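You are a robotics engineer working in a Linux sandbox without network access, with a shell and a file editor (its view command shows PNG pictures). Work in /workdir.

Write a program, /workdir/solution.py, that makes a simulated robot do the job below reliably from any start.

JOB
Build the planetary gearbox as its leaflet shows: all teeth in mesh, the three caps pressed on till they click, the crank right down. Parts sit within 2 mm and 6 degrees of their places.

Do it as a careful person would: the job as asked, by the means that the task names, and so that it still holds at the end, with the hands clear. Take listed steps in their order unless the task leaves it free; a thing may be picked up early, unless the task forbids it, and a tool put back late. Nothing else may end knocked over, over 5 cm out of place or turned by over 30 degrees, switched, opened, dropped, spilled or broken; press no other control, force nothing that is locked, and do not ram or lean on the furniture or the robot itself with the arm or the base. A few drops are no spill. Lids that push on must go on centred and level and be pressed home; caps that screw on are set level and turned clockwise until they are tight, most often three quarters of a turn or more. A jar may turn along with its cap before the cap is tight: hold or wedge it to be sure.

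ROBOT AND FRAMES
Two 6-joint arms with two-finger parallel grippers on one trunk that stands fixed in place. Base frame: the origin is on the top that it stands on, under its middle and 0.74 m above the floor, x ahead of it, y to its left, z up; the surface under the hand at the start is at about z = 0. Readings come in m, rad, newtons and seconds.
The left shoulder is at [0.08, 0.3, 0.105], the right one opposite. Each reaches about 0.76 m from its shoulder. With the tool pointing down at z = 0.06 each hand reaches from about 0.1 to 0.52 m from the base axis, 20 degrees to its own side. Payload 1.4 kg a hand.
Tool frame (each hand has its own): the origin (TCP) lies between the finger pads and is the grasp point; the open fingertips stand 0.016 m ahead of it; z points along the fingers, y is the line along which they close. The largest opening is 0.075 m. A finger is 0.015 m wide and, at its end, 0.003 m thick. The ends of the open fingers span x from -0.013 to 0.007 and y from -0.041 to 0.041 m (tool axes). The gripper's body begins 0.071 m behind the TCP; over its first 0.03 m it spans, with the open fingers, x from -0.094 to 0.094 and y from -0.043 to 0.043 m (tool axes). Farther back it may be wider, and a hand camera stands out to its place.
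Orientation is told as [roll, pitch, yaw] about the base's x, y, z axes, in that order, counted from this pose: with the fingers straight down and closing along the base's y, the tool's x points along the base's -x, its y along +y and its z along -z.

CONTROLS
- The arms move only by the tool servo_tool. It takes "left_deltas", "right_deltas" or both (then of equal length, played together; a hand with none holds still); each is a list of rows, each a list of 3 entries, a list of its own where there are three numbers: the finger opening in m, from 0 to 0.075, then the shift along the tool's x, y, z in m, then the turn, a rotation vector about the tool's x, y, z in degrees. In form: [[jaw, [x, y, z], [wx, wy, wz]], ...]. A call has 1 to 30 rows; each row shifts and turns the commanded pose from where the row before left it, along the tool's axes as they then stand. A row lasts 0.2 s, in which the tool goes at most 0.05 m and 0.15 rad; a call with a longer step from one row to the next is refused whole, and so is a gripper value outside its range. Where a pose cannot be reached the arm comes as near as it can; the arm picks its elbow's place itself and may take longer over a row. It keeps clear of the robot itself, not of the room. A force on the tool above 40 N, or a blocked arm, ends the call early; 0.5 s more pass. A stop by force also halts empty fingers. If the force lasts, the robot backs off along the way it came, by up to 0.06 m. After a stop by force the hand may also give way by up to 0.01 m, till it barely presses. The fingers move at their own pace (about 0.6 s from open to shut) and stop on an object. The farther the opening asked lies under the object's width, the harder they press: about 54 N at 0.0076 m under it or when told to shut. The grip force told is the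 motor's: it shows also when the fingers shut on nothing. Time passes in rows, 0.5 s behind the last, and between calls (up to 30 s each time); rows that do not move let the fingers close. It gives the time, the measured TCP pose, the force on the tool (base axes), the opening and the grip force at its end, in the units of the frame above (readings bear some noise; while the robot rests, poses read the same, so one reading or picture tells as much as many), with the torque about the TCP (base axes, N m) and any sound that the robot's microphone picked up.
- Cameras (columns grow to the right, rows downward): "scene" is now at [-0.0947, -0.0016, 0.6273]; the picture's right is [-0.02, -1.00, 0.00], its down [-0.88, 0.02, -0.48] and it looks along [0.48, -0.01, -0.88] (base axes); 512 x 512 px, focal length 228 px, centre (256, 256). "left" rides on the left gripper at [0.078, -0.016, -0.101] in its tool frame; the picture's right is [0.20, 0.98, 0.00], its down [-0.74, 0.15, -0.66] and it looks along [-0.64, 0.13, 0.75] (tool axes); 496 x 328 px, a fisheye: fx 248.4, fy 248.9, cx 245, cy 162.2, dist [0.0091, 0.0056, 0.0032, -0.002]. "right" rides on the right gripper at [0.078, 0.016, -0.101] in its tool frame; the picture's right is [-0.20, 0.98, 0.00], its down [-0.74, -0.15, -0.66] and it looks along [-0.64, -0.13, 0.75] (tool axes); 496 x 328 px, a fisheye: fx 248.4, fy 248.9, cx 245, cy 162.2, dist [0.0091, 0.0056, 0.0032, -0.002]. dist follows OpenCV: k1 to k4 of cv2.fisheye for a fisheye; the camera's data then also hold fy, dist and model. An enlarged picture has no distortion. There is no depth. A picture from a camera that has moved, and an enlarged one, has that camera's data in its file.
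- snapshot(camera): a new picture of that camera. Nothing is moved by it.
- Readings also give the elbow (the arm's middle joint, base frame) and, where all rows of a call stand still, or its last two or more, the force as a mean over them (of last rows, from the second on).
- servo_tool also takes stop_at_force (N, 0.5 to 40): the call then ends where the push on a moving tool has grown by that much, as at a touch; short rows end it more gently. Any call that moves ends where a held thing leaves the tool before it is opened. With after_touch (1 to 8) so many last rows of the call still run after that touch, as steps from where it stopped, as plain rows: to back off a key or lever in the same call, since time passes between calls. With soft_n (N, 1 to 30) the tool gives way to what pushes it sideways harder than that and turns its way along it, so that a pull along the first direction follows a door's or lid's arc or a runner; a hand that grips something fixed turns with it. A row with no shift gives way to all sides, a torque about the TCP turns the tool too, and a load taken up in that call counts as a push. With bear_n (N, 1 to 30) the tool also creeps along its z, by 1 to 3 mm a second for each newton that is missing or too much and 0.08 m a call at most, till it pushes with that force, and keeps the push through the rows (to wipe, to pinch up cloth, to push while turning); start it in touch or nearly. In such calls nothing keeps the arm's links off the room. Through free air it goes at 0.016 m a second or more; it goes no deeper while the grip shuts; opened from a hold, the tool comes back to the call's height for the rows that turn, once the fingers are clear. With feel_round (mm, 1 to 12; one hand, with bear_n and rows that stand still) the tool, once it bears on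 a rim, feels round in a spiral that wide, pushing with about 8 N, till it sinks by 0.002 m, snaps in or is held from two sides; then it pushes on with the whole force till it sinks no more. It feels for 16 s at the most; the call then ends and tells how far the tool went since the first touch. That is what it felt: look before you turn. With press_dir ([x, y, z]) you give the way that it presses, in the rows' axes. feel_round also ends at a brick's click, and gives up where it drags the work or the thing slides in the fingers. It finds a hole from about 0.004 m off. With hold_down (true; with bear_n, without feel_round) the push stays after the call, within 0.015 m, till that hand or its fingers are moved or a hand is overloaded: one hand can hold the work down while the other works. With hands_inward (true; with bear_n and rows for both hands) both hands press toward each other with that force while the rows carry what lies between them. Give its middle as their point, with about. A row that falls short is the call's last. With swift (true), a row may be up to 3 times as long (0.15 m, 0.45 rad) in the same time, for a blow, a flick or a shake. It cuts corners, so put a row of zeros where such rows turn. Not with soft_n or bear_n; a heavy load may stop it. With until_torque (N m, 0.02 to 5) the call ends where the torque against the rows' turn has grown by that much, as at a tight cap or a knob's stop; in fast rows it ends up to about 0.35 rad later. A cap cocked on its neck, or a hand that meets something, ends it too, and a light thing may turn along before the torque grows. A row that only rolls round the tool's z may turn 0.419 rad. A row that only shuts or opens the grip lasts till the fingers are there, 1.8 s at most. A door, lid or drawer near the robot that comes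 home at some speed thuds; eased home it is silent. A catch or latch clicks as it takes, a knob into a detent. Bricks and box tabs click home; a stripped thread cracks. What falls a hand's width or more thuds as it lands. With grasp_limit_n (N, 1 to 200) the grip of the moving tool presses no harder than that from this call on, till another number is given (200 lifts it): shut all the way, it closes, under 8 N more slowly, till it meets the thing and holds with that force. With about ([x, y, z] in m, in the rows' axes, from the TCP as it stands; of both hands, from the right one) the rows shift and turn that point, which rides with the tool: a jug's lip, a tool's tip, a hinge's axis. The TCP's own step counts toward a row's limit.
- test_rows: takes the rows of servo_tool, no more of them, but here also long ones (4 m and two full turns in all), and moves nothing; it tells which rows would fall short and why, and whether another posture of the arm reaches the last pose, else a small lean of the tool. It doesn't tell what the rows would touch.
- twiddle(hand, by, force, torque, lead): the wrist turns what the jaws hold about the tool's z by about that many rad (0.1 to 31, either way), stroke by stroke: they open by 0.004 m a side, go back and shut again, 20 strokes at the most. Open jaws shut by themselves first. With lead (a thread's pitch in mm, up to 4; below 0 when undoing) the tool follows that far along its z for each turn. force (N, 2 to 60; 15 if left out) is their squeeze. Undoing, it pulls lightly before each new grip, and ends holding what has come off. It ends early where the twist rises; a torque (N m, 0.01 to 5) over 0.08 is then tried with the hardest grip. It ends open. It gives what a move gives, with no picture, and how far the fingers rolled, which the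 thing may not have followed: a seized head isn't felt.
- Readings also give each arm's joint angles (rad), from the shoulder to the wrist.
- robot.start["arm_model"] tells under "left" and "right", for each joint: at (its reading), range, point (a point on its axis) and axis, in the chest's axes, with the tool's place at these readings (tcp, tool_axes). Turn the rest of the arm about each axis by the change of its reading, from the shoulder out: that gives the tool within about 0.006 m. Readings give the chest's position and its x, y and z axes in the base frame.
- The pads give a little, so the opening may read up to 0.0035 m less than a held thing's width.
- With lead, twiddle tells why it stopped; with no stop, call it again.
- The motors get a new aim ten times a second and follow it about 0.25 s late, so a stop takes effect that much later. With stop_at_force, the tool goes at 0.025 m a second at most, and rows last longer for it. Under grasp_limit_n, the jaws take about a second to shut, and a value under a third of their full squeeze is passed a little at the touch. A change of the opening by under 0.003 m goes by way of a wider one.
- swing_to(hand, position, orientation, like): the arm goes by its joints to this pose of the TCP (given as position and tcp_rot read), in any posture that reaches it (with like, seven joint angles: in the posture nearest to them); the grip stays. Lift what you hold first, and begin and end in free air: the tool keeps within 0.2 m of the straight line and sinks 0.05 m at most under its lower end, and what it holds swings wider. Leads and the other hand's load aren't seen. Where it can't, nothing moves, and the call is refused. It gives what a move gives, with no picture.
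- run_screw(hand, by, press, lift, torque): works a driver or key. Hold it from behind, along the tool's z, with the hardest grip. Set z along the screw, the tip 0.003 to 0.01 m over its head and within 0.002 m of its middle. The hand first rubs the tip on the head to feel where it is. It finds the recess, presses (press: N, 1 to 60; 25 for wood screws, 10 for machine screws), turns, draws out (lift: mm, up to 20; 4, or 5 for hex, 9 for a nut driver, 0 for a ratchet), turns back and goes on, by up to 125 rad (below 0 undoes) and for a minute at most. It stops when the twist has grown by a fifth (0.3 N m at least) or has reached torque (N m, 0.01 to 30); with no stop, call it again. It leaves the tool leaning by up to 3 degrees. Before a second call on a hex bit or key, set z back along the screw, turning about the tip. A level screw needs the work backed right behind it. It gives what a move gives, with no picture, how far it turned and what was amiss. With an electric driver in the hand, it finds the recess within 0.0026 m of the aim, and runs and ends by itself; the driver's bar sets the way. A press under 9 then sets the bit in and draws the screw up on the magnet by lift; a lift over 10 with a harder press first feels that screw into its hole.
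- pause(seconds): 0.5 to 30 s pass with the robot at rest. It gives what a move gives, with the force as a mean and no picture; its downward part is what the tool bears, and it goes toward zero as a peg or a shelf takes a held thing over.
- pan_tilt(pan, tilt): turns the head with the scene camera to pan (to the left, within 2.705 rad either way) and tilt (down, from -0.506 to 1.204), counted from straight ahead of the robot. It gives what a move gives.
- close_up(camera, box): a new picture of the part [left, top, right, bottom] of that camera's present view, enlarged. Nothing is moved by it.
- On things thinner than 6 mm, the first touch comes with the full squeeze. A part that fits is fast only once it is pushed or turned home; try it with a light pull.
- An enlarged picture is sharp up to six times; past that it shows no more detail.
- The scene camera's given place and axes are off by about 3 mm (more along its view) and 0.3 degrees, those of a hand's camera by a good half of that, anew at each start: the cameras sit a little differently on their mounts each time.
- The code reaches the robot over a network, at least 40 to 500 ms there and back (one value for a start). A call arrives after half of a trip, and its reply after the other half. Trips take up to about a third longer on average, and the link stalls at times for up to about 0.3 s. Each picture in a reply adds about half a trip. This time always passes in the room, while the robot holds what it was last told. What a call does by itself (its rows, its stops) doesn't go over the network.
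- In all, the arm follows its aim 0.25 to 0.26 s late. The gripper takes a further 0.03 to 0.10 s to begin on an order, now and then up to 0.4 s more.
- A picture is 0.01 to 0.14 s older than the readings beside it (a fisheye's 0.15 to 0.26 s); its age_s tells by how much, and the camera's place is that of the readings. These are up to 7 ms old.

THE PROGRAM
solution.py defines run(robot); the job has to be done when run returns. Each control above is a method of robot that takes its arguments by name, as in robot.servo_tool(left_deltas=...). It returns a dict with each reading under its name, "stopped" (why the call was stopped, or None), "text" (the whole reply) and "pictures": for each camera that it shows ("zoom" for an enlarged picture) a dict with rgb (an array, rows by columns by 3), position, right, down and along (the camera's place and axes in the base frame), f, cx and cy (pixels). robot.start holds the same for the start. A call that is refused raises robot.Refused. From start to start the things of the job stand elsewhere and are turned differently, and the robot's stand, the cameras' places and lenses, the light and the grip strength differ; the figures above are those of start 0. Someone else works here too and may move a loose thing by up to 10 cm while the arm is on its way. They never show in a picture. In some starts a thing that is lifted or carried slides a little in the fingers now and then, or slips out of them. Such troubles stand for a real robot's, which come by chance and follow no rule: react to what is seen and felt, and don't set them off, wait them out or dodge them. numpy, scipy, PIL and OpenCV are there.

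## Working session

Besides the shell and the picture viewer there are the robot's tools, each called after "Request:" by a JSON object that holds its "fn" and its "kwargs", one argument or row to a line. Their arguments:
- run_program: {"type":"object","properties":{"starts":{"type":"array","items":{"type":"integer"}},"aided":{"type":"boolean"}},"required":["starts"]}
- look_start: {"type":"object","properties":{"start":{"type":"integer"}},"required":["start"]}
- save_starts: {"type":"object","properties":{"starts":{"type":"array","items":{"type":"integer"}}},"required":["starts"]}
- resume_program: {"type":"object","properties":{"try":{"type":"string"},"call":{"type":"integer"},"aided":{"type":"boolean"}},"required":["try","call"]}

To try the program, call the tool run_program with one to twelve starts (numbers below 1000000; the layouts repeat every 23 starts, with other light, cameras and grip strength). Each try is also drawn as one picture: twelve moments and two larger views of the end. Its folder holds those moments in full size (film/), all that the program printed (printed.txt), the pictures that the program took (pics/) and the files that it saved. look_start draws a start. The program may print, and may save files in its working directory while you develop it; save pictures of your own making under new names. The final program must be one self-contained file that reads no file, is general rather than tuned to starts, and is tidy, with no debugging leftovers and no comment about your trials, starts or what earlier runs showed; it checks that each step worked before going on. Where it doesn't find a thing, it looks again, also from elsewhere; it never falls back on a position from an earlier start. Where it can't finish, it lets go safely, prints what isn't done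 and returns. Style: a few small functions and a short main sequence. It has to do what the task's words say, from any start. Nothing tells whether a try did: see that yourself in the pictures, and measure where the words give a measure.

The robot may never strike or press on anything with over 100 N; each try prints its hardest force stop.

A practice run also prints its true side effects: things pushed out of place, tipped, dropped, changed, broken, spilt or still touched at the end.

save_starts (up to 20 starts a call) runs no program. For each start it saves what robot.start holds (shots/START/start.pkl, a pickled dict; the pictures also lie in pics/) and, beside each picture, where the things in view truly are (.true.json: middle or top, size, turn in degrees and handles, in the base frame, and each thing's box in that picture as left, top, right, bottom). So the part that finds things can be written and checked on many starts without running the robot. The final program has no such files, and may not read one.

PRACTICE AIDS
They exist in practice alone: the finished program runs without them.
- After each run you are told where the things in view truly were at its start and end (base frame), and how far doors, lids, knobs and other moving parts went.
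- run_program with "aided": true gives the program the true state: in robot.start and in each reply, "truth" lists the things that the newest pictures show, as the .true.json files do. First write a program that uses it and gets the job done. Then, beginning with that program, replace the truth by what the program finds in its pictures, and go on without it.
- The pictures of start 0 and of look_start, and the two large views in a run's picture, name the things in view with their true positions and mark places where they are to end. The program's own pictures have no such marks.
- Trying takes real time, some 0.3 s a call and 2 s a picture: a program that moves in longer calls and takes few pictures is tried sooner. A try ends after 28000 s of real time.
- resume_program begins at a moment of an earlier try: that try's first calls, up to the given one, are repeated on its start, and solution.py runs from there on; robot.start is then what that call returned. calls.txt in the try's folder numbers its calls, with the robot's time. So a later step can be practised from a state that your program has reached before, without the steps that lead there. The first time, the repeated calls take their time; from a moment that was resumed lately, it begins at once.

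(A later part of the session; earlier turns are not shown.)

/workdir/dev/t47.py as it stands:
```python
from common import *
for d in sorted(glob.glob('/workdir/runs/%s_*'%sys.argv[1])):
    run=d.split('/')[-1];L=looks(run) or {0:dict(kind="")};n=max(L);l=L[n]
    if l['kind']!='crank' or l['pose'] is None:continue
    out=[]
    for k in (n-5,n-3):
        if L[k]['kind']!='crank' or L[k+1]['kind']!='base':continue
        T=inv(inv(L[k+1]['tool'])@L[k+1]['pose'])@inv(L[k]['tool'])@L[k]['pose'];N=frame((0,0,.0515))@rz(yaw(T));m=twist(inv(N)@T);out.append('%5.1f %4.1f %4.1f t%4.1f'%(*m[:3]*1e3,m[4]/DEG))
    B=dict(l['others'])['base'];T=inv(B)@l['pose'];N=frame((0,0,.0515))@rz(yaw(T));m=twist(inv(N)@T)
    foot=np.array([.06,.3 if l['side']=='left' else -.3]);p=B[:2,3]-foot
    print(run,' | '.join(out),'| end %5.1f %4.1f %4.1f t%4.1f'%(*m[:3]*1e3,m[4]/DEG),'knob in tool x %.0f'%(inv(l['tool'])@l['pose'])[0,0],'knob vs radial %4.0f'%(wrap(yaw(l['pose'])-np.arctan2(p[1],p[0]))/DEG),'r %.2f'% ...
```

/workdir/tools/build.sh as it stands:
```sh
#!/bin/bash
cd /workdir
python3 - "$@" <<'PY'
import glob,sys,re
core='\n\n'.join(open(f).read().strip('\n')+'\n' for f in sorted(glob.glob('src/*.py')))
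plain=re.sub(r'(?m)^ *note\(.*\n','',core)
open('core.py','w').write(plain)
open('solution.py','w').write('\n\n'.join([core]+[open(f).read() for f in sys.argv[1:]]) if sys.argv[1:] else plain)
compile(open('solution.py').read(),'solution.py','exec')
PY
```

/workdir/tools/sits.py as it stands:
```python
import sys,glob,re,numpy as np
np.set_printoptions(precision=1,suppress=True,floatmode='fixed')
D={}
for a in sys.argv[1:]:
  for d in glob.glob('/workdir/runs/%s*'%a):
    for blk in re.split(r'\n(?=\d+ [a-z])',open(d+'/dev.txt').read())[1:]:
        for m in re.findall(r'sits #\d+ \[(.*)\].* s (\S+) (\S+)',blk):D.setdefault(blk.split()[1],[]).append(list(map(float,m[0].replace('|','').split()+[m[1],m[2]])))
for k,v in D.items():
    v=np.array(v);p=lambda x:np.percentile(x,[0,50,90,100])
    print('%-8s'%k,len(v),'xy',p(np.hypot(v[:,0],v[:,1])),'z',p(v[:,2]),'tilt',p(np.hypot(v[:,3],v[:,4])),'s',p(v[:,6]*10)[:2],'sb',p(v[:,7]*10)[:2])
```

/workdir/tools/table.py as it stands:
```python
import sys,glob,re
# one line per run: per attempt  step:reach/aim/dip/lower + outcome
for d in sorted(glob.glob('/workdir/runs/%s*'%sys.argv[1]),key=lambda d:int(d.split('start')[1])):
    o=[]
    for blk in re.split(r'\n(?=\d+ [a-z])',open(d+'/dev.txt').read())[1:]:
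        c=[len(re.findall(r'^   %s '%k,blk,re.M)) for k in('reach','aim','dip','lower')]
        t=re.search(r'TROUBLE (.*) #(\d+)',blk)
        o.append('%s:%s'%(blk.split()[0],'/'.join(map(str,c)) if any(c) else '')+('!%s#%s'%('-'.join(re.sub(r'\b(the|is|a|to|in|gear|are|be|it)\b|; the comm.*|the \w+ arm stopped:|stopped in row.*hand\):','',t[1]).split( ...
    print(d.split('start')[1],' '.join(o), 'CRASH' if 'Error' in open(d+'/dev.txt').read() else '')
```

Request:
{"fn": "run_program", "kwargs": {
  "starts": [171,186,187,188,189,190,191,192,193,195,207,208],
  "aided": true
}}

```text
start 171: the program ran to its end; ended at 1028 s after 807 calls; force stops 0; side effects: none; picture: runs/039_start171/film.png
truly, at the start (base frame, m): gearbox base middle [0.232, 0.044, 0.023], turned -34.0 degrees; red-sealed bearing middle [0.224, -0.18, 0.022], turned -86.0 degrees; ring gear middle [0.357, 0.237, 0.007], turned -85.0 degrees; planet gear middle [0.166, 0.195, 0.007], turned 168.0 degrees; planet gear middle [0.23, 0.287, 0.007], turned -85.0 degrees; planet gear middle [0.365, 0.34, 0.007], turned 89.0 degrees; sun gear middle [0.256, -0.356, 0.014], turned 30.0 degrees; three-armed carrier middle [0.359, -0.204, 0.022], turned -78.0 degrees; crank middle [0.411, -0.055, 0.017], turned 38.0 degrees; post cap middle [0.464, 0.027, 0.007], turned 124.0 degrees; post cap middle [0.367, 0.023, 0.007], turned 151.0 degrees; post cap middle [0.39, 0.104, 0.007], turned -112.0 degrees; gearbox parts board middle [0.304, -0.209, 0.012], turned -86.0 degrees; thumb nut middle [0.33, 0.425, 0.015], turned -90.0 degrees; thumb nut middle [0.33, 0.485, 0.015], turned -90.0 degrees; reject tray middle [0.22, 0.435, 0.013], turned -90.0 degrees
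truly, at the end (base frame, m): gearbox base middle [0.232, 0.044, 0.023], turned -34.0 degrees; ring gear middle [0.232, 0.044, 0.024], turned -125.0 degrees; planet gear middle [0.251, 0.073, 0.024], turned 125.0 degrees; planet gear middle [0.198, 0.047, 0.024], turned -162.0 degrees; planet gear middle [0.247, 0.014, 0.024], turned 30.0 degrees; sun gear middle [0.232, 0.044, 0.037], turned -63.0 degrees; three-armed carrier middle [0.239, 0.055, 0.034], turned -34.0 degrees; crank middle [0.245, 0.063, 0.067], turned 56.0 degrees; post cap middle [0.247, 0.014, 0.043], turned 34.0 degrees; post cap middle [0.251, 0.072, 0.043], turned 144.0 degrees; post cap middle [0.199, 0.047, 0.043], turned 168.0 degrees; slatted cowl middle [0.36, 0.585, 0.01], turned -90.0 degrees; thumb nut middle [0.33, 0.485, 0.015], turned -90.0 degrees; cooling fan middle [0.345, 0.685, 0.005], turned -90.0 degrees; black-sealed bearing middle [0.005, -0.517, 0.022], turned -90.0 degrees; reject tray middle [0.22, 0.435, 0.013], turned -90.0 degrees
The gearbox is built.

start 186: the program ran to its end; ended at 774 s after 719 calls; force stops 0; side effects: none; picture: runs/039_start186/film.png
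truly, at the start (base frame, m): gearbox base middle [0.26, -0.273, 0.023], turned -59.0 degrees; red-sealed bearing middle [0.227, -0.426, 0.022], turned -90.0 degrees; ring gear middle [0.384, -0.021, 0.007], turned -67.0 degrees; planet gear middle [0.185, -0.133, 0.007], turned -76.0 degrees; planet gear middle [0.238, -0.028, 0.007], turned -71.0 degrees; planet gear middle [0.127, -0.003, 0.007], turned 4.0 degrees; sun gear middle [0.282, -0.568, 0.027], turned 57.0 degrees; three-armed carrier middle [0.36, -0.458, 0.022], turned -82.0 degrees; crank middle [0.397, -0.303, 0.017], turned 95.0 degrees; post cap middle [0.443, -0.197, 0.007], turned 124.0 degrees; post cap middle [0.405, -0.211, 0.007], turned 63.0 degrees; post cap middle [0.357, -0.141, 0.007], turned 148.0 degrees; slatted cowl middle [0.36, 0.285, 0.01], turned -90.0 degrees; cooling fan middle [0.345, 0.385, 0.005], turned -90.0 degrees; printhead leaflet middle [0.559, 0.31, 0.133], turned -90.0 degrees; thumb nut middle [0.33, 0.185, 0.015], turned -90.0 degrees
truly, at the end (base frame, m): gearbox base middle [0.26, -0.273, 0.023], turned -59.0 degrees; ring gear middle [0.26, -0.273, 0.024], turned -141.0 degrees; planet gear middle [0.289, -0.255, 0.024], turned -93.0 degrees; planet gear middle [0.23, -0.257, 0.024], turned -115.0 degrees; planet gear middle [0.261, -0.307, 0.024], turned -68.0 degrees; sun gear middle [0.26, -0.272, 0.037], turned 95.0 degrees; three-armed carrier middle [0.271, -0.266, 0.034], turned -59.0 degrees; crank middle [0.239, -0.261, 0.067], turned 152.0 degrees; post cap middle [0.261, -0.306, 0.043], turned 52.0 degrees; post cap middle [0.289, -0.255, 0.043], turned 78.0 degrees; new hotend middle [0.232, 0.508, 0.024], turned -90.0 degrees; burnt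 hotend middle [0.232, 0.452, 0.024], turned -90.0 degrees; hotend rest middle [0.225, 0.48, 0.012], turned -90.0 degrees; hotend clamp middle [0.34, 0.47, 0.007], turned -90.0 degrees; cooling fan middle [0.345, 0.385, 0.005], turned -90.0 degrees; black-sealed bearing middle [0.005, -0.753, 0.022], turned -90.0 degrees
Fitting the ring gear: the ring gear is not where it was.
Fitting the planet gear: the right arm stopped: stopped in row 15 (right hand): the held thing left the tool; the commanded pose is now the measured one.
The gearbox is built.

start 187: the program ran to its end; ended at 834 s after 744 calls; force stops 0; side effects: none; picture: runs/039_start187/film.png
truly, at the start (base frame, m): gearbox base middle [0.29, -0.26, 0.023], turned -90.0 degrees; ring gear middle [0.396, -0.059, 0.007], turned -80.0 degrees; planet gear middle [0.176, -0.144, 0.007], turned -31.0 degrees; planet gear middle [0.273, -0.074, 0.007], turned -45.0 degrees; planet gear middle [0.125, -0.068, 0.007], turned -149.0 degrees; sun gear middle [0.184, -0.553, 0.014], turned -35.0 degrees; three-armed carrier middle [0.292, -0.428, 0.022], turned -87.0 degrees; crank middle [0.436, -0.368, 0.017], turned -74.0 degrees; post cap middle [0.466, -0.288, 0.007], turned 3.0 degrees; post cap middle [0.427, -0.202, 0.007], turned -18.0 degrees; post cap middle [0.421, -0.289, 0.007], turned -94.0 degrees; slatted cowl middle [0.36, 0.285, 0.01], turned -90.0 degrees; cooling fan middle [0.345, 0.385, 0.005], turned -90.0 degrees; printhead leaflet middle [0.559, 0.31, 0.133], turned -90.0 degrees; thumb nut middle [0.33, 0.185, 0.015], turned -90.0 degrees; thumb nut middle [0.33, 0.125, 0.015], turned -90.0 degrees
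truly, at the end (base frame, m): gearbox base middle [0.29, -0.26, 0.023], turned -90.0 degrees; ring gear middle [0.291, -0.259, 0.024], turned -106.0 degrees; planet gear middle [0.324, -0.26, 0.024], turned -29.0 degrees; planet gear middle [0.274, -0.23, 0.024], turned -79.0 degrees; planet gear middle [0.273, -0.289, 0.024], turned 138.0 degrees; sun gear middle [0.291, -0.26, 0.037], turned 125.0 degrees; three-armed carrier middle [0.304, -0.26, 0.034], turned -90.0 degrees; crank middle [0.315, -0.26, 0.067], turned 0.0 degrees; post cap middle [0.273, -0.289, 0.043], turned 78.0 degrees; post cap middle [0.274, -0.23, 0.043], turned -75.0 degrees; new hotend middle [0.232, 0.508, 0.024], turned -90.0 degrees; hotend rest middle [0.225, 0.48, 0.012], turned -90.0 degrees; burnt hotend middle [0.232, 0.452, 0.024], turned -90.0 degrees; hotend clamp middle [0.34, 0.47, 0.007], turned -90.0 degrees; cooling fan middle [0.345, 0.385, 0.005], turned -90.0 degrees; black-sealed bearing middle [0.005, -0.753, 0.022], turned -90.0 degrees
The gearbox is built.

start 188: the program ran to its end; ended at 1023 s after 818 calls; force stops 0; side effects: none; picture: runs/039_start188/film.png
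truly, at the start (base frame, m): gearbox base middle [0.264, -0.268, 0.023], turned -87.0 degrees; red-sealed bearing middle [0.235, -0.455, 0.022], turned -82.0 degrees; ring gear middle [0.34, -0.034, 0.007], turned 91.0 degrees; planet gear middle [0.129, -0.208, 0.007], turned 77.0 degrees; planet gear middle [0.234, -0.092, 0.007], turned 108.0 degrees; planet gear middle [0.177, 0.014, 0.007], turned -173.0 degrees; sun gear middle [0.297, -0.606, 0.014], turned 10.0 degrees; three-armed carrier middle [0.371, -0.469, 0.022], turned -74.0 degrees; crank middle [0.431, -0.364, 0.017], turned -10.0 degrees; post cap middle [0.439, -0.297, 0.007], turned -28.0 degrees; post cap middle [0.449, -0.193, 0.007], turned -112.0 degrees; post cap middle [0.424, -0.129, 0.007], turned 159.0 degrees; slatted cowl middle [0.36, 0.285, 0.01], turned -90.0 degrees; cooling fan middle [0.345, 0.385, 0.005], turned -90.0 degrees; printhead leaflet middle [0.559, 0.31, 0.133], turned -90.0 degrees; thumb nut middle [0.33, 0.185, 0.015], turned -90.0 degrees
truly, at the end (base frame, m): gearbox base middle [0.264, -0.268, 0.023], turned -87.0 degrees; ring gear middle [0.264, -0.268, 0.024], turned 37.0 degrees; planet gear middle [0.298, -0.266, 0.024], turned 49.0 degrees; planet gear middle [0.246, -0.239, 0.024], turned 74.0 degrees; planet gear middle [0.248, -0.298, 0.024], turned 124.0 degrees; sun gear middle [0.264, -0.268, 0.037], turned 123.0 degrees; three-armed carrier middle [0.277, -0.267, 0.034], turned -87.0 degrees; crank middle [0.287, -0.267, 0.067], turned 3.0 degrees; post cap middle [0.246, -0.239, 0.043], turned 174.0 degrees; post cap middle [0.249, -0.298, 0.043], turned 70.0 degrees; new hotend middle [0.232, 0.508, 0.024], turned -90.0 degrees; hotend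 rest middle [0.225, 0.48, 0.012], turned -90.0 degrees; burnt hotend middle [0.232, 0.452, 0.024], turned -90.0 degrees; hotend clamp middle [0.34, 0.47, 0.007], turned -90.0 degrees; cooling fan middle [0.345, 0.385, 0.005], turned -90.0 degrees; black-sealed bearing middle [0.005, -0.753, 0.022], turned -90.0 degrees
Fitting the cap: the cap is not where it was.
The gearbox is built.

start 189: the program ran to its end; ended at 958 s after 733 calls; force stops 0; side effects: none; picture: runs/039_start189/film.png
truly, at the start (base frame, m): gearbox base middle [0.189, 0.026, 0.023], turned -51.0 degrees; red-sealed bearing middle [0.241, -0.147, 0.022], turned -91.0 degrees; ring gear middle [0.373, 0.242, 0.007], turned -75.0 degrees; planet gear middle [0.18, 0.174, 0.007], turned -80.0 degrees; planet gear middle [0.255, 0.192, 0.007], turned -80.0 degrees; planet gear middle [0.201, 0.284, 0.007], turned 105.0 degrees; sun gear middle [0.133, -0.161, 0.027], turned -15.0 degrees; three-armed carrier middle [0.373, -0.181, 0.022], turned -83.0 degrees; crank middle [0.345, 0.069, 0.017], turned -119.0 degrees; post cap middle [0.358, 0.139, 0.007], turned -144.0 degrees; post cap middle [0.41, 0.086, 0.007], turned 108.0 degrees; post cap middle [0.382, -0.061, 0.007], turned -110.0 degrees; thumb nut middle [0.33, 0.425, 0.015], turned -90.0 degrees; gearbox parts board middle [0.318, -0.182, 0.012], turned -91.0 degrees; thumb nut middle [0.33, 0.485, 0.015], turned -90.0 degrees; reject tray middle [0.22, 0.435, 0.013], turned -90.0 degrees
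truly, at the end (base frame, m): gearbox base middle [0.188, 0.025, 0.023], turned -51.0 degrees; ring gear middle [0.189, 0.025, 0.024], turned -126.0 degrees; planet gear middle [0.215, 0.046, 0.024], turned -109.0 degrees; planet gear middle [0.157, 0.037, 0.024], turned -107.0 degrees; planet gear middle [0.194, -0.008, 0.024], turned 35.0 degrees; sun gear middle [0.188, 0.026, 0.037], turned 40.0 degrees; three-armed carrier middle [0.199, 0.033, 0.034], turned -51.0 degrees; crank middle [0.192, 0.003, 0.067], turned -81.0 degrees; post cap middle [0.215, 0.046, 0.043], turned -89.0 degrees; post cap middle [0.194, -0.008, 0.043], turned 101.0 degrees; post cap middle [0.157, 0.037, 0.043], turned -86.0 degrees; thumb nut middle [0.33, 0.485, 0.015], turned -90.0 degrees; slatted cowl middle [0.36, 0.585, 0.01], turned -90.0 degrees; reject tray middle [0.22, 0.435, 0.013], turned -90.0 degrees; thumb nut middle [0.33, 0.425, 0.015], turned -90.0 degrees; black-sealed bearing middle [0.005, -0.517, 0.022], turned -90.0 degrees
Fitting the planet gear: the planet gear is not where it was.
The gearbox is built.

start 190: the program ran to its end; ended at 909 s after 847 calls; force stops 0; side effects: none; picture: runs/039_start190/film.png
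truly, at the start (base frame, m): gearbox base middle [0.303, -0.224, 0.023], turned -84.0 degrees; red-sealed bearing middle [0.231, -0.427, 0.022], turned -85.0 degrees; ring gear middle [0.384, -0.032, 0.007], turned -84.0 degrees; planet gear middle [0.169, -0.211, 0.007], turned 107.0 degrees; planet gear middle [0.213, -0.056, 0.007], turned -18.0 degrees; planet gear middle [0.101, -0.091, 0.007], turned 9.0 degrees; sun gear middle [0.155, -0.485, 0.027], turned -27.0 degrees; three-armed carrier middle [0.366, -0.447, 0.022], turned -77.0 degrees; crank middle [0.471, -0.374, 0.017], turned -84.0 degrees; post cap middle [0.456, -0.125, 0.007], turned 172.0 degrees; post cap middle [0.423, -0.208, 0.007], turned 68.0 degrees; post cap middle [0.415, -0.157, 0.007], turned -86.0 degrees; slatted cowl middle [0.36, 0.285, 0.01], turned -90.0 degrees; cooling fan middle [0.345, 0.385, 0.005], turned -90.0 degrees; thumb nut middle [0.33, 0.185, 0.015], turned -90.0 degrees; printhead leaflet middle [0.559, 0.31, 0.133], turned -90.0 degrees
truly, at the end (base frame, m): gearbox base middle [0.303, -0.225, 0.023], turned -84.0 degrees; red-sealed bearing middle [0.303, -0.225, 0.013], turned -44.0 degrees; ring gear middle [0.303, -0.225, 0.024], turned -48.0 degrees; planet gear middle [0.337, -0.222, 0.024], turned 122.0 degrees; planet gear middle [0.284, -0.198, 0.024], turned -47.0 degrees; planet gear middle [0.29, -0.256, 0.024], turned -70.0 degrees; sun gear middle [0.304, -0.225, 0.037], turned 11.0 degrees; three-armed carrier middle [0.317, -0.224, 0.034], turned -84.0 degrees; crank middle [0.327, -0.222, 0.067], turned 7.0 degrees; post cap middle [0.29, -0.256, 0.043], turned 70.0 degrees; post cap middle [0.283, -0.198, 0.043], turned -50.0 degrees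; new hotend middle [0.232, 0.508, 0.024], turned -90.0 degrees; hotend rest middle [0.225, 0.48, 0.012], turned -90.0 degrees; burnt hotend middle [0.232, 0.452, 0.024], turned -90.0 degrees; hotend clamp middle [0.34, 0.47, 0.007], turned -90.0 degrees; cooling fan middle [0.345, 0.385, 0.005], turned -90.0 degrees
The gearbox is built.

start 191: the program ran to its end; ended at 1078 s after 703 calls; force stops 0; side effects: none; picture: runs/039_start191/film.png
truly, at the start (base frame, m): gearbox base middle [0.266, -0.242, 0.023], turned -89.0 degrees; red-sealed bearing middle [0.191, -0.428, 0.022], turned -84.0 degrees; ring gear middle [0.385, -0.048, 0.007], turned 18.0 degrees; planet gear middle [0.152, -0.084, 0.007], turned -161.0 degrees; planet gear middle [0.127, -0.163, 0.007], turned -149.0 degrees; planet gear middle [0.257, -0.047, 0.007], turned -51.0 degrees; sun gear middle [0.257, -0.57, 0.027], turned 35.0 degrees; three-armed carrier middle [0.326, -0.448, 0.022], turned -76.0 degrees; crank middle [0.424, -0.315, 0.017], turned -43.0 degrees; post cap middle [0.445, -0.157, 0.007], turned -106.0 degrees; post cap middle [0.387, -0.236, 0.007], turned 132.0 degrees; post cap middle [0.439, -0.225, 0.007], turned 146.0 degrees; slatted cowl middle [0.36, 0.285, 0.01], turned -90.0 degrees; cooling fan middle [0.345, 0.385, 0.005], turned -90.0 degrees; printhead leaflet middle [0.559, 0.31, 0.133], turned -90.0 degrees; thumb nut middle [0.33, 0.185, 0.015], turned -90.0 degrees
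truly, at the end (base frame, m): gearbox base middle [0.265, -0.242, 0.023], turned -89.0 degrees; ring gear middle [0.265, -0.242, 0.024], turned -15.0 degrees; planet gear middle [0.247, -0.213, 0.024], turned 147.0 degrees; planet gear middle [0.299, -0.241, 0.024], turned -165.0 degrees; planet gear middle [0.249, -0.272, 0.024], turned -68.0 degrees; sun gear middle [0.265, -0.242, 0.037], turned 121.0 degrees; three-armed carrier middle [0.278, -0.242, 0.034], turned -89.0 degrees; crank middle [0.288, -0.241, 0.067], turned 2.0 degrees; post cap middle [0.249, -0.272, 0.043], turned -136.0 degrees; post cap middle [0.248, -0.213, 0.043], turned 71.0 degrees; new hotend middle [0.232, 0.508, 0.024], turned -90.0 degrees; hotend rest middle [0.225, 0.48, 0.012], turned -90.0 degrees; burnt hotend middle [0.232, 0.452, 0.024], turned -90.0 degrees; hotend clamp middle [0.34, 0.47, 0.007], turned -90.0 degrees; cooling fan middle [0.345, 0.385, 0.005], turned -90.0 degrees; black-sealed bearing middle [0.005, -0.753, 0.022], turned -90.0 degrees
The gearbox is built.

start 192: the program ran to its end; ended at 910 s after 682 calls; force stops 0; side effects: none; picture: runs/039_start192/film.png
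truly, at the start (base frame, m): gearbox base middle [0.293, -0.231, 0.023], turned 0.0 degrees; red-sealed bearing middle [0.155, -0.449, 0.022], turned -94.0 degrees; ring gear middle [0.398, -0.06, 0.007], turned 28.0 degrees; planet gear middle [0.147, -0.167, 0.007], turned 97.0 degrees; planet gear middle [0.232, -0.098, 0.007], turned 106.0 degrees; planet gear middle [0.147, -0.036, 0.007], turned 63.0 degrees; sun gear middle [0.346, -0.356, 0.027], turned 153.0 degrees; three-armed carrier middle [0.286, -0.489, 0.022], turned -86.0 degrees; crank middle [0.445, -0.37, 0.017], turned -174.0 degrees; post cap middle [0.476, -0.314, 0.007], turned -28.0 degrees; post cap middle [0.451, -0.228, 0.007], turned -69.0 degrees; post cap middle [0.413, -0.295, 0.007], turned 41.0 degrees; slatted cowl middle [0.36, 0.285, 0.01], turned -90.0 degrees; cooling fan middle [0.345, 0.385, 0.005], turned -90.0 degrees; printhead leaflet middle [0.559, 0.31, 0.133], turned -90.0 degrees; thumb nut middle [0.33, 0.185, 0.015], turned -90.0 degrees
truly, at the end (base frame, m): gearbox base middle [0.294, -0.242, 0.023], turned -4.0 degrees; ring gear middle [0.295, -0.242, 0.024], turned 26.0 degrees; planet gear middle [0.264, -0.257, 0.024], turned 85.0 degrees; planet gear middle [0.297, -0.208, 0.024], turned 84.0 degrees; planet gear middle [0.323, -0.261, 0.024], turned -10.0 degrees; sun gear middle [0.294, -0.242, 0.037], turned 146.0 degrees; three-armed carrier middle [0.295, -0.229, 0.034], turned -4.0 degrees; crank middle [0.274, -0.252, 0.067], turned -154.0 degrees; post cap middle [0.322, -0.261, 0.043], turned 134.0 degrees; post cap middle [0.297, -0.208, 0.043], turned 53.0 degrees; new hotend middle [0.232, 0.508, 0.024], turned -90.0 degrees; hotend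 rest middle [0.225, 0.48, 0.012], turned -90.0 degrees; burnt hotend middle [0.232, 0.452, 0.024], turned -90.0 degrees; hotend clamp middle [0.34, 0.47, 0.007], turned -90.0 degrees; cooling fan middle [0.345, 0.385, 0.005], turned -90.0 degrees; black-sealed bearing middle [0.005, -0.753, 0.022], turned -90.0 degrees
The gearbox is built.

start 193: the program ran to its end; ended at 1102 s after 881 calls; force stops 0; side effects: none; picture: runs/039_start193/film.png
truly, at the start (base frame, m): gearbox base middle [0.146, -0.124, 0.023], turned -78.0 degrees; red-sealed bearing middle [0.166, -0.265, 0.022], turned -97.0 degrees; ring gear middle [0.33, 0.091, 0.007], turned -106.0 degrees; planet gear middle [0.19, 0.052, 0.007], turned -108.0 degrees; planet gear middle [0.21, 0.131, 0.007], turned -161.0 degrees; planet gear middle [0.022, 0.099, 0.007], turned 67.0 degrees; sun gear middle [0.24, -0.425, 0.027], turned -116.0 degrees; three-armed carrier middle [0.294, -0.312, 0.022], turned -89.0 degrees; crank middle [0.319, -0.176, 0.017], turned 177.0 degrees; post cap middle [0.262, -0.133, 0.007], turned -103.0 degrees; post cap middle [0.208, -0.013, 0.007], turned -103.0 degrees; post cap middle [0.375, -0.028, 0.007], turned -112.0 degrees; thumb nut middle [0.28, 0.275, 0.015], turned -90.0 degrees; thumb nut middle [0.28, 0.335, 0.015], turned -90.0 degrees; gearbox parts board middle [0.24, -0.308, 0.012], turned -97.0 degrees; slatted cowl middle [0.31, 0.435, 0.01], turned -90.0 degrees
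truly, at the end (base frame, m): gearbox base middle [0.146, -0.125, 0.023], turned -77.0 degrees; ring gear middle [0.145, -0.125, 0.024], turned -117.0 degrees; planet gear middle [0.179, -0.118, 0.024], turned -108.0 degrees; planet gear middle [0.135, -0.158, 0.024], turned -111.0 degrees; planet gear middle [0.123, -0.1, 0.024], turned -37.0 degrees; sun gear middle [0.146, -0.125, 0.037], turned -46.0 degrees; three-armed carrier middle [0.137, -0.116, 0.034], turned 43.0 degrees; crank middle [0.139, -0.147, 0.067], turned -107.0 degrees; post cap middle [0.178, -0.118, 0.043], turned -133.0 degrees; post cap middle [0.123, -0.1, 0.043], turned -87.0 degrees; post cap middle [0.136, -0.157, 0.043], turned 165.0 degrees; hotend clamp middle [0.29, 0.62, 0.007], turned -90.0 degrees; cooling fan middle [0.295, 0.535, 0.005], turned -90.0 degrees; black-sealed bearing middle [-0.045, -0.603, 0.022], turned -90.0 degrees; black-sealed bearing middle [-0.045, -0.667, 0.022], turned -90.0 degrees; slatted cowl middle [0.31, 0.435, 0.01], turned -90.0 degrees
Fitting the bearing: the right arm stopped: stopped in row 7 (right hand): the held thing left the tool; the commanded pose is now the measured one.
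Fitting the cap: the cap is not where it was.
The gearbox is built.

start 195: the program ran to its end; ended at 1063 s after 784 calls; force stops 0; side effects: none; picture: runs/039_start195/film.png
truly, at the start (base frame, m): gearbox base middle [0.264, -0.193, 0.023], turned -99.0 degrees; red-sealed bearing middle [0.227, -0.326, 0.022], turned -90.0 degrees; ring gear middle [0.409, 0.042, 0.007], turned -166.0 degrees; planet gear middle [0.105, -0.155, 0.007], turned -75.0 degrees; planet gear middle [0.174, -0.029, 0.007], turned 127.0 degrees; planet gear middle [0.271, 0.077, 0.007], turned 17.0 degrees; sun gear middle [0.348, -0.455, 0.027], turned 61.0 degrees; three-armed carrier middle [0.36, -0.358, 0.022], turned -82.0 degrees; crank middle [0.408, -0.233, 0.017], turned -48.0 degrees; post cap middle [0.374, -0.141, 0.007], turned 72.0 degrees; post cap middle [0.479, -0.101, 0.007], turned 77.0 degrees; post cap middle [0.434, -0.165, 0.007], turned 28.0 degrees; thumb nut middle [0.33, 0.285, 0.015], turned -90.0 degrees; thumb nut middle [0.33, 0.225, 0.015], turned -90.0 degrees; slatted cowl middle [0.36, 0.385, 0.01], turned -90.0 degrees; gearbox parts board middle [0.305, -0.36, 0.012], turned -90.0 degrees
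truly, at the end (base frame, m): gearbox base middle [0.264, -0.194, 0.023], turned -99.0 degrees; ring gear middle [0.264, -0.193, 0.024], turned 161.0 degrees; planet gear middle [0.297, -0.199, 0.024], turned -82.0 degrees; planet gear middle [0.251, -0.162, 0.024], turned 107.0 degrees; planet gear middle [0.242, -0.22, 0.024], turned -36.0 degrees; sun gear middle [0.264, -0.194, 0.037], turned 113.0 degrees; three-armed carrier middle [0.277, -0.196, 0.034], turned -99.0 degrees; crank middle [0.286, -0.198, 0.067], turned -9.0 degrees; post cap middle [0.242, -0.22, 0.043], turned -36.0 degrees; post cap middle [0.251, -0.162, 0.043], turned -51.0 degrees; burnt hotend middle [0.232, 0.552, 0.024], turned -90.0 degrees; new hotend middle [0.232, 0.608, 0.024], turned -90.0 degrees; hotend rest middle [0.225, 0.58, 0.012], turned -90.0 degrees; hotend clamp middle [0.34, 0.57, 0.007], turned -90.0 degrees; cooling fan middle [0.345, 0.485, 0.005], turned -90.0 degrees; black-sealed bearing middle [0.005, -0.653, 0.022], turned -90.0 degrees
Fitting the ring gear: the right arm stopped: stopped in row 9 (right hand): the held thing left the tool; the commanded pose is now the measured one.
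The gearbox is built.

start 207: the program ran to its end; ended at 1016 s after 757 calls; force stops 0; side effects: none; picture: runs/039_start207/film.png
truly, at the start (base frame, m): gearbox base middle [0.24, -0.063, 0.023], turned -105.0 degrees; red-sealed bearing middle [0.294, -0.247, 0.022], turned -79.0 degrees; ring gear middle [0.422, 0.123, 0.007], turned -81.0 degrees; planet gear middle [0.205, 0.071, 0.007], turned -161.0 degrees; planet gear middle [0.224, 0.162, 0.007], turned -74.0 degrees; planet gear middle [0.097, 0.141, 0.007], turned 34.0 degrees; sun gear middle [0.237, -0.236, 0.025], turned -102.0 degrees; three-armed carrier middle [0.43, -0.252, 0.022], turned -71.0 degrees; crank middle [0.431, -0.133, 0.017], turned 154.0 degrees; post cap middle [0.357, -0.024, 0.007], turned -100.0 degrees; post cap middle [0.472, 0.022, 0.007], turned 52.0 degrees; post cap middle [0.41, -0.001, 0.007], turned -124.0 degrees; thumb nut middle [0.33, 0.325, 0.015], turned -90.0 degrees; gearbox parts board middle [0.377, -0.265, 0.012], turned -79.0 degrees; thumb nut middle [0.33, 0.385, 0.015], turned -90.0 degrees; reject tray middle [0.22, 0.335, 0.013], turned -90.0 degrees
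truly, at the end (base frame, m): gearbox base middle [0.24, -0.064, 0.023], turned -105.0 degrees; ring gear middle [0.24, -0.064, 0.024], turned -107.0 degrees; planet gear middle [0.273, -0.072, 0.024], turned -130.0 degrees; planet gear middle [0.231, -0.031, 0.024], turned -130.0 degrees; planet gear middle [0.217, -0.087, 0.024], turned 14.0 degrees; sun gear middle [0.24, -0.064, 0.037], turned -80.0 degrees; three-armed carrier middle [0.253, -0.067, 0.034], turned -105.0 degrees; crank middle [0.223, -0.081, 0.067], turned -135.0 degrees; post cap middle [0.273, -0.072, 0.043], turned -119.0 degrees; post cap middle [0.216, -0.087, 0.043], turned 27.0 degrees; post cap middle [0.232, -0.031, 0.043], turned -105.0 degrees; cooling fan middle [0.345, 0.585, 0.005], turned -90.0 degrees; slatted cowl middle [0.36, 0.485, 0.01], turned -90.0 degrees; black-sealed bearing middle [0.005, -0.553, 0.022], turned -90.0 degrees; hotend clamp middle [0.34, 0.67, 0.007], turned -90.0 degrees; hotend rest middle [0.225, 0.68, 0.012], turned -90.0 degrees
Fitting the ring gear: the ring gear is not where it was.
The gearbox is built.

start 208: the program ran to its end; ended at 930 s after 758 calls; force stops 0; side effects: none; picture: runs/039_start208/film.png
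truly, at the start (base frame, m): gearbox base middle [0.163, 0.026, 0.023], turned -141.0 degrees; red-sealed bearing middle [0.241, -0.19, 0.022], turned -70.0 degrees; ring gear middle [0.389, 0.295, 0.007], turned 170.0 degrees; planet gear middle [0.306, 0.146, 0.007], turned -101.0 degrees; planet gear middle [0.135, 0.204, 0.007], turned -135.0 degrees; planet gear middle [0.25, 0.326, 0.007], turned 32.0 degrees; sun gear middle [0.153, -0.187, 0.027], turned 149.0 degrees; three-armed carrier middle [0.377, -0.176, 0.022], turned -62.0 degrees; crank middle [0.313, 0.032, 0.017], turned -44.0 degrees; post cap middle [0.442, 0.165, 0.007], turned -170.0 degrees; post cap middle [0.457, -0.016, 0.007], turned 87.0 degrees; post cap middle [0.413, -0.043, 0.007], turned -125.0 degrees; gearbox parts board middle [0.326, -0.196, 0.012], turned -70.0 degrees; thumb nut middle [0.33, 0.425, 0.015], turned -90.0 degrees; thumb nut middle [0.33, 0.485, 0.015], turned -90.0 degrees; reject tray middle [0.22, 0.435, 0.013], turned -90.0 degrees
truly, at the end (base frame, m): gearbox base middle [0.163, 0.026, 0.023], turned -141.0 degrees; ring gear middle [0.163, 0.027, 0.024], turned 104.0 degrees; planet gear middle [0.175, 0.058, 0.024], turned -122.0 degrees; planet gear middle [0.184, 0.0, 0.024], turned -120.0 degrees; planet gear middle [0.13, 0.021, 0.024], turned -3.0 degrees; sun gear middle [0.163, 0.026, 0.037], turned -172.0 degrees; three-armed carrier middle [0.167, 0.038, 0.034], turned -21.0 degrees; crank middle [0.177, 0.008, 0.067], turned -52.0 degrees; post cap middle [0.129, 0.021, 0.043], turned 123.0 degrees; post cap middle [0.175, 0.058, 0.043], turned 115.0 degrees; slatted cowl middle [0.36, 0.585, 0.01], turned -90.0 degrees; thumb nut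 middle [0.33, 0.485, 0.015], turned -90.0 degrees; cooling fan middle [0.345, 0.685, 0.005], turned -90.0 degrees; black-sealed bearing middle [0.005, -0.517, 0.022], turned -90.0 degrees; reject tray middle [0.22, 0.435, 0.013], turned -90.0 degrees; burnt hotend middle [0.232, 0.752, 0.024], turned -90.0 degrees
Fitting the ring gear: the ring gear is not where it was.
The gearbox is built.
```

```bash
cd /workdir && export OMP_NUM_THREADS=1 OPENBLAS_NUM_THREADS=1; python3 tools/table.py 039; python3 tools/sits.py 039; python3 dev/t47.py 039 2>&1 | tail -20
```

```text
171 0:2/3/2/0 1:4/3/1/1 2:2/5/2/1 3:2/5/2/1 4:3/5/3/0 5:4/0/0/0 5:3/0/0/0 5:2/7/1/1 6:3/3/4/2 7:3/3/1/1 8:5/4/1/1 9:4/2/1/1 9: 10:2/2/1/1 
186 0:2/5/1/0 1:!ring-not-where-was#22 1:2/3/1/1 2:2/6/2/1 3:2/5/2/1 4:2/0/0/0!right-arm-stopped:-held-#91 4:2/5/2/1 5:2/4/1/1 6:2/5/2/1 7:3/3/1/1 8:3/3/1/1 9:4/3/1/1 10:3/2/1/1 
187 0:3/5/1/0 1:3/3/1/1 2:2/5/2/1 3:2/5/2/1 4:2/5/3/1 5:3/0/0/0 5:3/6/1/1 6:2/6/2/1 7:3/2/1/1 8:3/3/1/1 9:5/3/1/1 10:2/3/1/1 
188 0:2/3/2/0 1:2/3/1/1 2:2/5/2/1 3:2/5/2/1 4:2/9/2/1 5:4/0/0/0 5:4/0/0/0 5:2/3/1/1 6:3/5/2/1 7:!cap-not-where-was#169 7:5/3/1/1 8:5/2/1/1 9:5/3/1/1 10:2/3/1/1 
189 0:3/6/1/0 1:4/4/1/1 2:2/5/2/1 3:3/6/2/1 4:!planet-not-where-was#95 4:2/4/2/1 5:2/5/1/1 6:2/4/2/1 7:2/2/1/1 8:3/4/1/1 9:4/5/1/1 10:3/2/1/1 
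190 0:3/6/2/0 1:5/4/1/3 2:2/6/2/1 3:2/6/2/1 4:2/9/4/1 5:5/0/0/0 5:2/4/1/1 6:2/5/2/1 7:3/5/1/1 8:2/4/1/1 9:3/3/1/1 10:4/3/1/3 
191 0:3/5/1/0 1:2/3/1/1 2:2/5/2/1 3:2/5/2/1 4:2/6/2/1 5:2/5/1/1 6:3/6/2/1 7:2/3/1/1 8:3/7/1/1 9:2/3/1/1 10:2/4/1/1 
192 0:2/3/1/0 1:2/3/1/3 2:2/5/2/1 3:2/5/2/1 4:2/5/2/1 5:2/4/1/1 6:2/5/2/1 7:2/3/1/1 8:2/4/1/1 9:2/4/1/1 10:3/6/3/1 
193 0:3/0/0/0!right-arm-stopped:-held-#7 0:3/6/1/0 1:5/7/1/1 2:3/7/2/1 3:2/7/3/0 4:2/6/2/1 5:2/4/1/1 6:3/10/4/1 7:3/3/1/1 8:2/3/1/1 9:!cap-not-where-was#237 9:4/3/1/1 10:5/3/1/1 
195 0:3/7/1/0 1:4/0/0/0!right-arm-stopped:-held-#30 1:5/3/1/2 2:3/7/2/1 3:2/6/2/1 4:2/6/2/1 5:2/4/1/1 6:3/5/2/1 7:2/3/1/1 8:5/3/1/1 9:4/3/1/1 10:3/3/1/1 
207 0:4/3/2/0 1:!ring-not-where-was#22 1:2/1/1/1 2:2/4/2/1 3:2/6/3/1 4:2/4/2/1 5:2/3/1/1 6:3/5/2/1 7:4/3/1/1 8:4/6/1/1 9:3/2/1/1 10:5/3/1/1 10: 
208 0:2/5/1/0 1:!ring-not-where-was#22 1:3/2/1/1 2:3/5/2/1 3:4/6/2/1 4:2/5/2/1 5:3/3/1/1 6:2/4/2/1 7:4/3/1/1 8:5/3/1/1 9:5/3/1/1 10:3/6/1/3 
bearing  13 xy [0.0 0.3 0.5 8.9] z [-1.1 -0.9 -0.4  2.3] tilt [0.1 0.2 0.6 1.4] s [6.9 8.0] sb [7.4 8.1]
ring     12 xy [0.3 0.6 0.9 1.0] z [-0.6 -0.4 -0.2 -0.1] tilt [0.0 0.1 0.2 0.3] s [7.2 7.5] sb [6.7 7.1]
planet   36 xy [0.0 0.2 0.4 0.5] z [-0.4 -0.1  0.2  0.3] tilt [0.0 0.1 0.2 0.3] s [7.0 7.5] sb [5.7 7.6]
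sun      12 xy [0.1 0.8 1.1 1.1] z [0.0 0.2 0.4 0.5] tilt [0.1 0.2 0.4 0.6] s [7.3 7.7] sb [6.9 8.0]
carrier  12 xy [0.1 0.3 0.4 0.4] z [-0.4 -0.1  0.1  0.1] tilt [0.2 0.2 0.5 0.6] s [7.8 8.3] sb [7.5 8.3]
cap      37 xy [0.0 0.3 0.8 2.1] z [0.0 0.4 0.7 1.6] tilt [0.0 0.2 0.4 0.9] s [7.9 8.9] sb [6.0 8.0]
crank    13 xy [0.2 0.7 1.7 1.9] z [0.6 0.8 1.2 1.3] tilt [2.5 3.6 4.0 4.3] s [6.3 7.8] sb [8.0 8.4]
039_start171  -1.0  0.8 10.5 t 0.9 |  -0.6  1.0  0.5 t 0.5 | end  -0.7 -0.1  0.9 t 3.5 knob in tool x -1 knob vs radial   -9 r 0.39 lean 3
039_start186   1.4 -0.3  8.4 t-2.0 |   0.9 -0.9  0.9 t 0.1 | end   1.7 -0.3  1.2 t 4.3 knob in tool x 1 knob vs radial  145 r 0.21 lean 4
039_start187  -1.3 -1.3  6.4 t 2.5 |   0.3 -0.7  0.3 t 0.4 | end   1.5 -0.5  0.6 t 3.4 knob in tool x -1 knob vs radial   -9 r 0.23 lean 4
039_start188  -2.1  0.0  6.8 t 2.7 |  -0.6 -0.2  0.1 t 0.2 | end  -0.1 -0.2  0.6 t 3.4 knob in tool x -1 knob vs radial   -8 r 0.21 lean 4
039_start189  -0.9  0.3  9.2 t 1.6 |  -0.4  0.3  0.4 t 0.1 | end  -1.0  0.0  1.0 t 3.6 knob in tool x -1 knob vs radial  -18 r 0.30 lean 3
039_start190  -1.9  0.2  2.1 t 0.2 |  -1.6  0.1  2.1 t 0.2 | end   1.3 -0.3  0.6 t 3.6 knob in tool x -1 knob vs radial   -9 r 0.26 lean 8
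039_start191  -1.1  1.1  7.0 t 2.2 |  -0.6 -0.2  0.4 t 0.2 | end  -0.5  0.2  0.7 t 3.6 knob in tool x -1 knob vs radial  -14 r 0.22 lean 4
039_start192   1.2 -0.5  7.1 t-2.7 |   0.8 -0.6  1.0 t-0.3 | end   0.1  0.3  1.2 t 4.1 knob in tool x 1 knob vs radial -170 r 0.24 lean 14
039_start193   1.3  0.6  7.9 t-1.9 |   0.4  0.3  0.6 t-0.2 | end   0.0  0.5  0.8 t 2.5 knob in tool x 1 knob vs radial -169 r 0.20 lean 5
039_start195  -0.3 -0.9  9.4 t 1.4 |   0.0 -1.2  0.1 t-0.0 | end  -0.2 -0.7  0.8 t 3.7 knob in tool x -1 knob vs radial  -34 r 0.23 lean 3
039_start207  | end   1.6 -0.2  0.8 t 3.7 knob in tool x 1 knob vs radial  173 r 0.30 lean 4
039_start208  -1.7  0.2  1.2 t-0.6 |  -0.6  0.1  1.8 t 0.5 | end  -0.3 -0.2  0.9 t 3.7 knob in tool x -1 knob vs radial   17 r 0.29 lean 2
```

```bash
cd /workdir && grep -E "^[0-9]+ |base #|take" runs/039_start192/dev.txt | cut -c1-150; sed -n '/^10 crank/,$p' runs/039_start192/dev.txt | cut -c1-150
```

```text
0 bearing call 15 t18 cpu10
  take right 160.9 -457.6 0.1 tilt 1 lean 0 off -0.1 0.4 0.2 -0.1 0.4 0.0 foot 6.9 -6.1 -16.9
   base #6 3.7 0.0 -18.1 1.6 0.3 0.7 s0.85
1 ring gear call 60 t92 cpu13
  take right 399.1 -58.3 0.1 tilt 0 lean 0 off 0.9 -0.7 1.0 0.3 -1.3 -0.4 foot 9.3 -2.2 -1.3
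   base #23 0.3 -1.7 -2.0 -0.6 0.1 0.1 s0.82
2 planet gear call 123 t176 cpu17
  take right 232.5 -97.2 0.2 tilt 1 lean 0 off 0.7 -0.4 0.8 0.4 -0.8 -0.3 foot 8.6 -1.2 -0.9
   base #45 1.1 -1.3 -1.0 0.3 0.3 -0.3 s0.82
3 planet gear call 178 t242 cpu22
  take right 148.1 -167.5 0.0 tilt 0 lean 0 off 0.9 -0.4 0.7 0.4 -1.3 -0.5 foot 7.1 0.1 -0.3
   base #67 -0.0 -0.9 -0.5 -0.3 0.1 -0.0 s0.74
4 planet gear call 240 t320 cpu26
  take right 147.0 -35.4 0.3 tilt 1 lean 0 off 0.7 -0.2 0.6 0.3 -1.0 -0.6 foot 7.3 -0.4 -2.2
   base #89 -0.7 0.2 -2.9 -0.1 0.5 0.2 s0.76
5 sun gear call 299 t396 cpu31
  take right 348.3 -354.2 -0.1 tilt 0 lean 0 off 0.7 -0.3 0.6 0.2 -0.8 -0.8 foot 6.0 1.8 0.4
   base #111 0.5 1.8 0.3 0.3 -0.0 0.1 s0.81
6 carrier call 355 t467 cpu35
  take right 274.1 -484.6 19.1 tilt 0 lean 0 off 0.8 0.1 0.3 0.5 -0.7 -0.6 foot 4.4 6.4 0.1
   base #132 1.0 -1.5 -0.1 0.2 0.2 0.0 s0.78
7 cap call 412 t542 cpu39
  take right 413.5 -288.3 -0.0 tilt 0 lean 10 off 0.8 0.2 0.2 0.5 -1.1 -0.6 foot 3.1 7.0 -0.3
   base #154 0.4 -1.3 0.8 0.2 0.0 0.1 s0.79
8 cap call 465 t608 cpu43
  take right 452.1 -220.1 -0.2 tilt 0 lean 0 off 0.6 0.0 0.2 0.5 -1.2 -0.7 foot 3.0 7.8 -0.4
   base #172 -0.5 -3.1 -0.4 -0.2 0.3 -0.6 s0.81
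9 cap call 522 t686 cpu47
  take right 476.4 -307.2 -0.1 tilt 0 lean 0 off 0.3 -0.1 0.3 0.4 -1.0 -0.4 foot 3.4 7.9 -0.1
   base #192 2.1 -3.8 0.5 -0.1 -0.5 -0.1 s0.90
10 crank call 588 t777 cpu51
  take right 467.2 -361.0 -0.1 tilt 0 lean 10 off 0.1 -0.0 0.2 0.5 -0.9 -0.4 foot 3.8 10.2 0.3
   base #214 1.0 -1.2 0.7 -0.1 -0.1 0.2 s0.84
10 crank call 588 t777 cpu51
   find #207 crank ['466.9 -358.0 -0.6 t0 s0.87']
  take right 467.2 -361.0 -0.1 tilt 0 lean 10 off 0.1 -0.0 0.2 0.5 -0.9 -0.4 foot 3.8 10.2 0.3
   reach #208 [-6.2 -2.7 -33.9 | -0.8 0.0 0.3] F 1.8 -1.0 -0.8 g38.1 s 0.70 0.79
   reach #209 [0.4 0.8 1.9 | 0.1 0.2 -0.1] F 0.5 -0.2 0.2 g38.1 s 0.72 0.79
   reach #210 [-1.0 0.6 0.1 | 0.0 0.0 -0.2] F 0.8 0.3 0.2 g38.1 s 0.73 0.79
   base #214 1.0 -1.2 0.7 -0.1 -0.1 0.2 s0.84
   aim #216 [0.6 -0.1 9.9 | -0.0 -0.0 0.2] F 1.8 -0.2 -0.3 g24.0 s 0.72 0.72
   aim #218 [0.4 -0.1 4.7 | -0.1 -0.0 0.1] F -0.5 0.4 0.5 g24.0 s 0.73 0.70
   aim #220 [-1.1 0.5 4.4 | 0.2 0.2 0.1] F -0.4 0.9 0.1 g24.0 s 0.73 0.73
   dip #222 [-1.1 0.5 0.6 | -0.1 -1.2 0.0] F -0.9 -0.2 4.6 g24.0 s 0.72 0.77
   bear #222 [0.0 0.0 0.0 | 0.0 0.0 0.0] F -0.8 -1.2 6.8 g24.0 s 0.72 0.77
   dip #224 [-1.2 0.7 0.6 | -0.0 -1.2 -1.7] F -0.2 0.8 2.4 g24.0 s 0.72 0.73
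   aim #226 [-1.8 0.9 4.2 | 0.2 -0.2 -1.7] F 1.6 0.4 -0.5 g24.0 s 0.73 0.74
   aim #228 [-0.9 -0.6 3.8 | -0.4 -0.5 0.1] F -0.4 0.6 0.5 g24.0 s 0.72 0.73
   aim #230 [-0.9 -0.1 3.7 | -0.2 -0.6 0.0] F 1.1 0.4 0.8 g24.0 s 0.72 0.74
   dip #232 [0.8 -0.7 -4.9 | -0.5 -2.7 -0.1] F -0.5 -1.5 0.5 g24.0 s 0.70 0.77
   lower #234 [0.8 -0.6 1.0 | 0.4 -0.3 0.3] F 0.8 0.7 2.9 g24.0 s 0.70 0.69
   bear #234 [0.0 0.0 0.0 | 0.0 0.0 0.0] F 0.1 0.3 6.6 g24.0 s 0.70 0.69
   sits #236 [0.1 0.3 1.2 | 0.1 4.1 0.1] F -0.4 0.6 0.0 g74.6 s 0.71 0.80
END call 682 cpu57
```

```bash
cd /workdir && cp -r src tmp/src_039 && tools/build.sh && awk 'length>120' solution.py; wc solution.py; grep -n "note(\|open(\|import \|print(" solution.py; head -30 solution.py
```

```text
 1555 10036 77044 solution.py
2:from collections import namedtuple
3:from contextlib import suppress
4:from functools import lru_cache
6:import cv2
7:import numpy as np
8:from numpy.linalg import inv, norm, solve
9:from scipy.spatial import KDTree
10:from scipy.spatial.transform import Rotation
594:        self.note(robot.start)
607:    def note(self, reply):
661:            self.note(self.robot.servo_tool(**{self.side + "_deltas": rows[k:k + 30]}))
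722:        self.note(self.robot.servo_tool(**{self.side + "_deltas": self.rows([self.q, self.aim])}))
777:            self.note(self.robot.pause(seconds=0.5))
1533:            print(f"Fitting the {steps[0].kind.name}: {trouble}.")
1555:    print("Not fitted: " + ", ".join(step.kind.name for step in steps) if steps else "The gearbox is built.")
"""Builds the planetary gearbox of the leaflet, steering each part home by the hand cameras."""
from collections import namedtuple
from contextlib import suppress
from functools import lru_cache

import cv2
import numpy as np
from numpy.linalg import inv, norm, solve
from scipy.spatial import KDTree
from scipy.spatial.transform import Rotation

MM, DEG, TAU = 1e-3, np.pi / 180, 2 * np.pi
UP = np.array([0.0, 0.0, 1.0])


class Trouble(Exception):
    """A step did not go as planned."""


# ---------------------------------------------------------------- poses (4 x 4 matrices)

def frame(p=(0, 0, 0), R=np.eye(3)):
    T = np.eye(4)
    T[:3, :3], T[:3, 3] = R, p
    return T


def turn(vector):
    return frame(R=cv2.Rodrigues(np.array(vector, float))[0])
```

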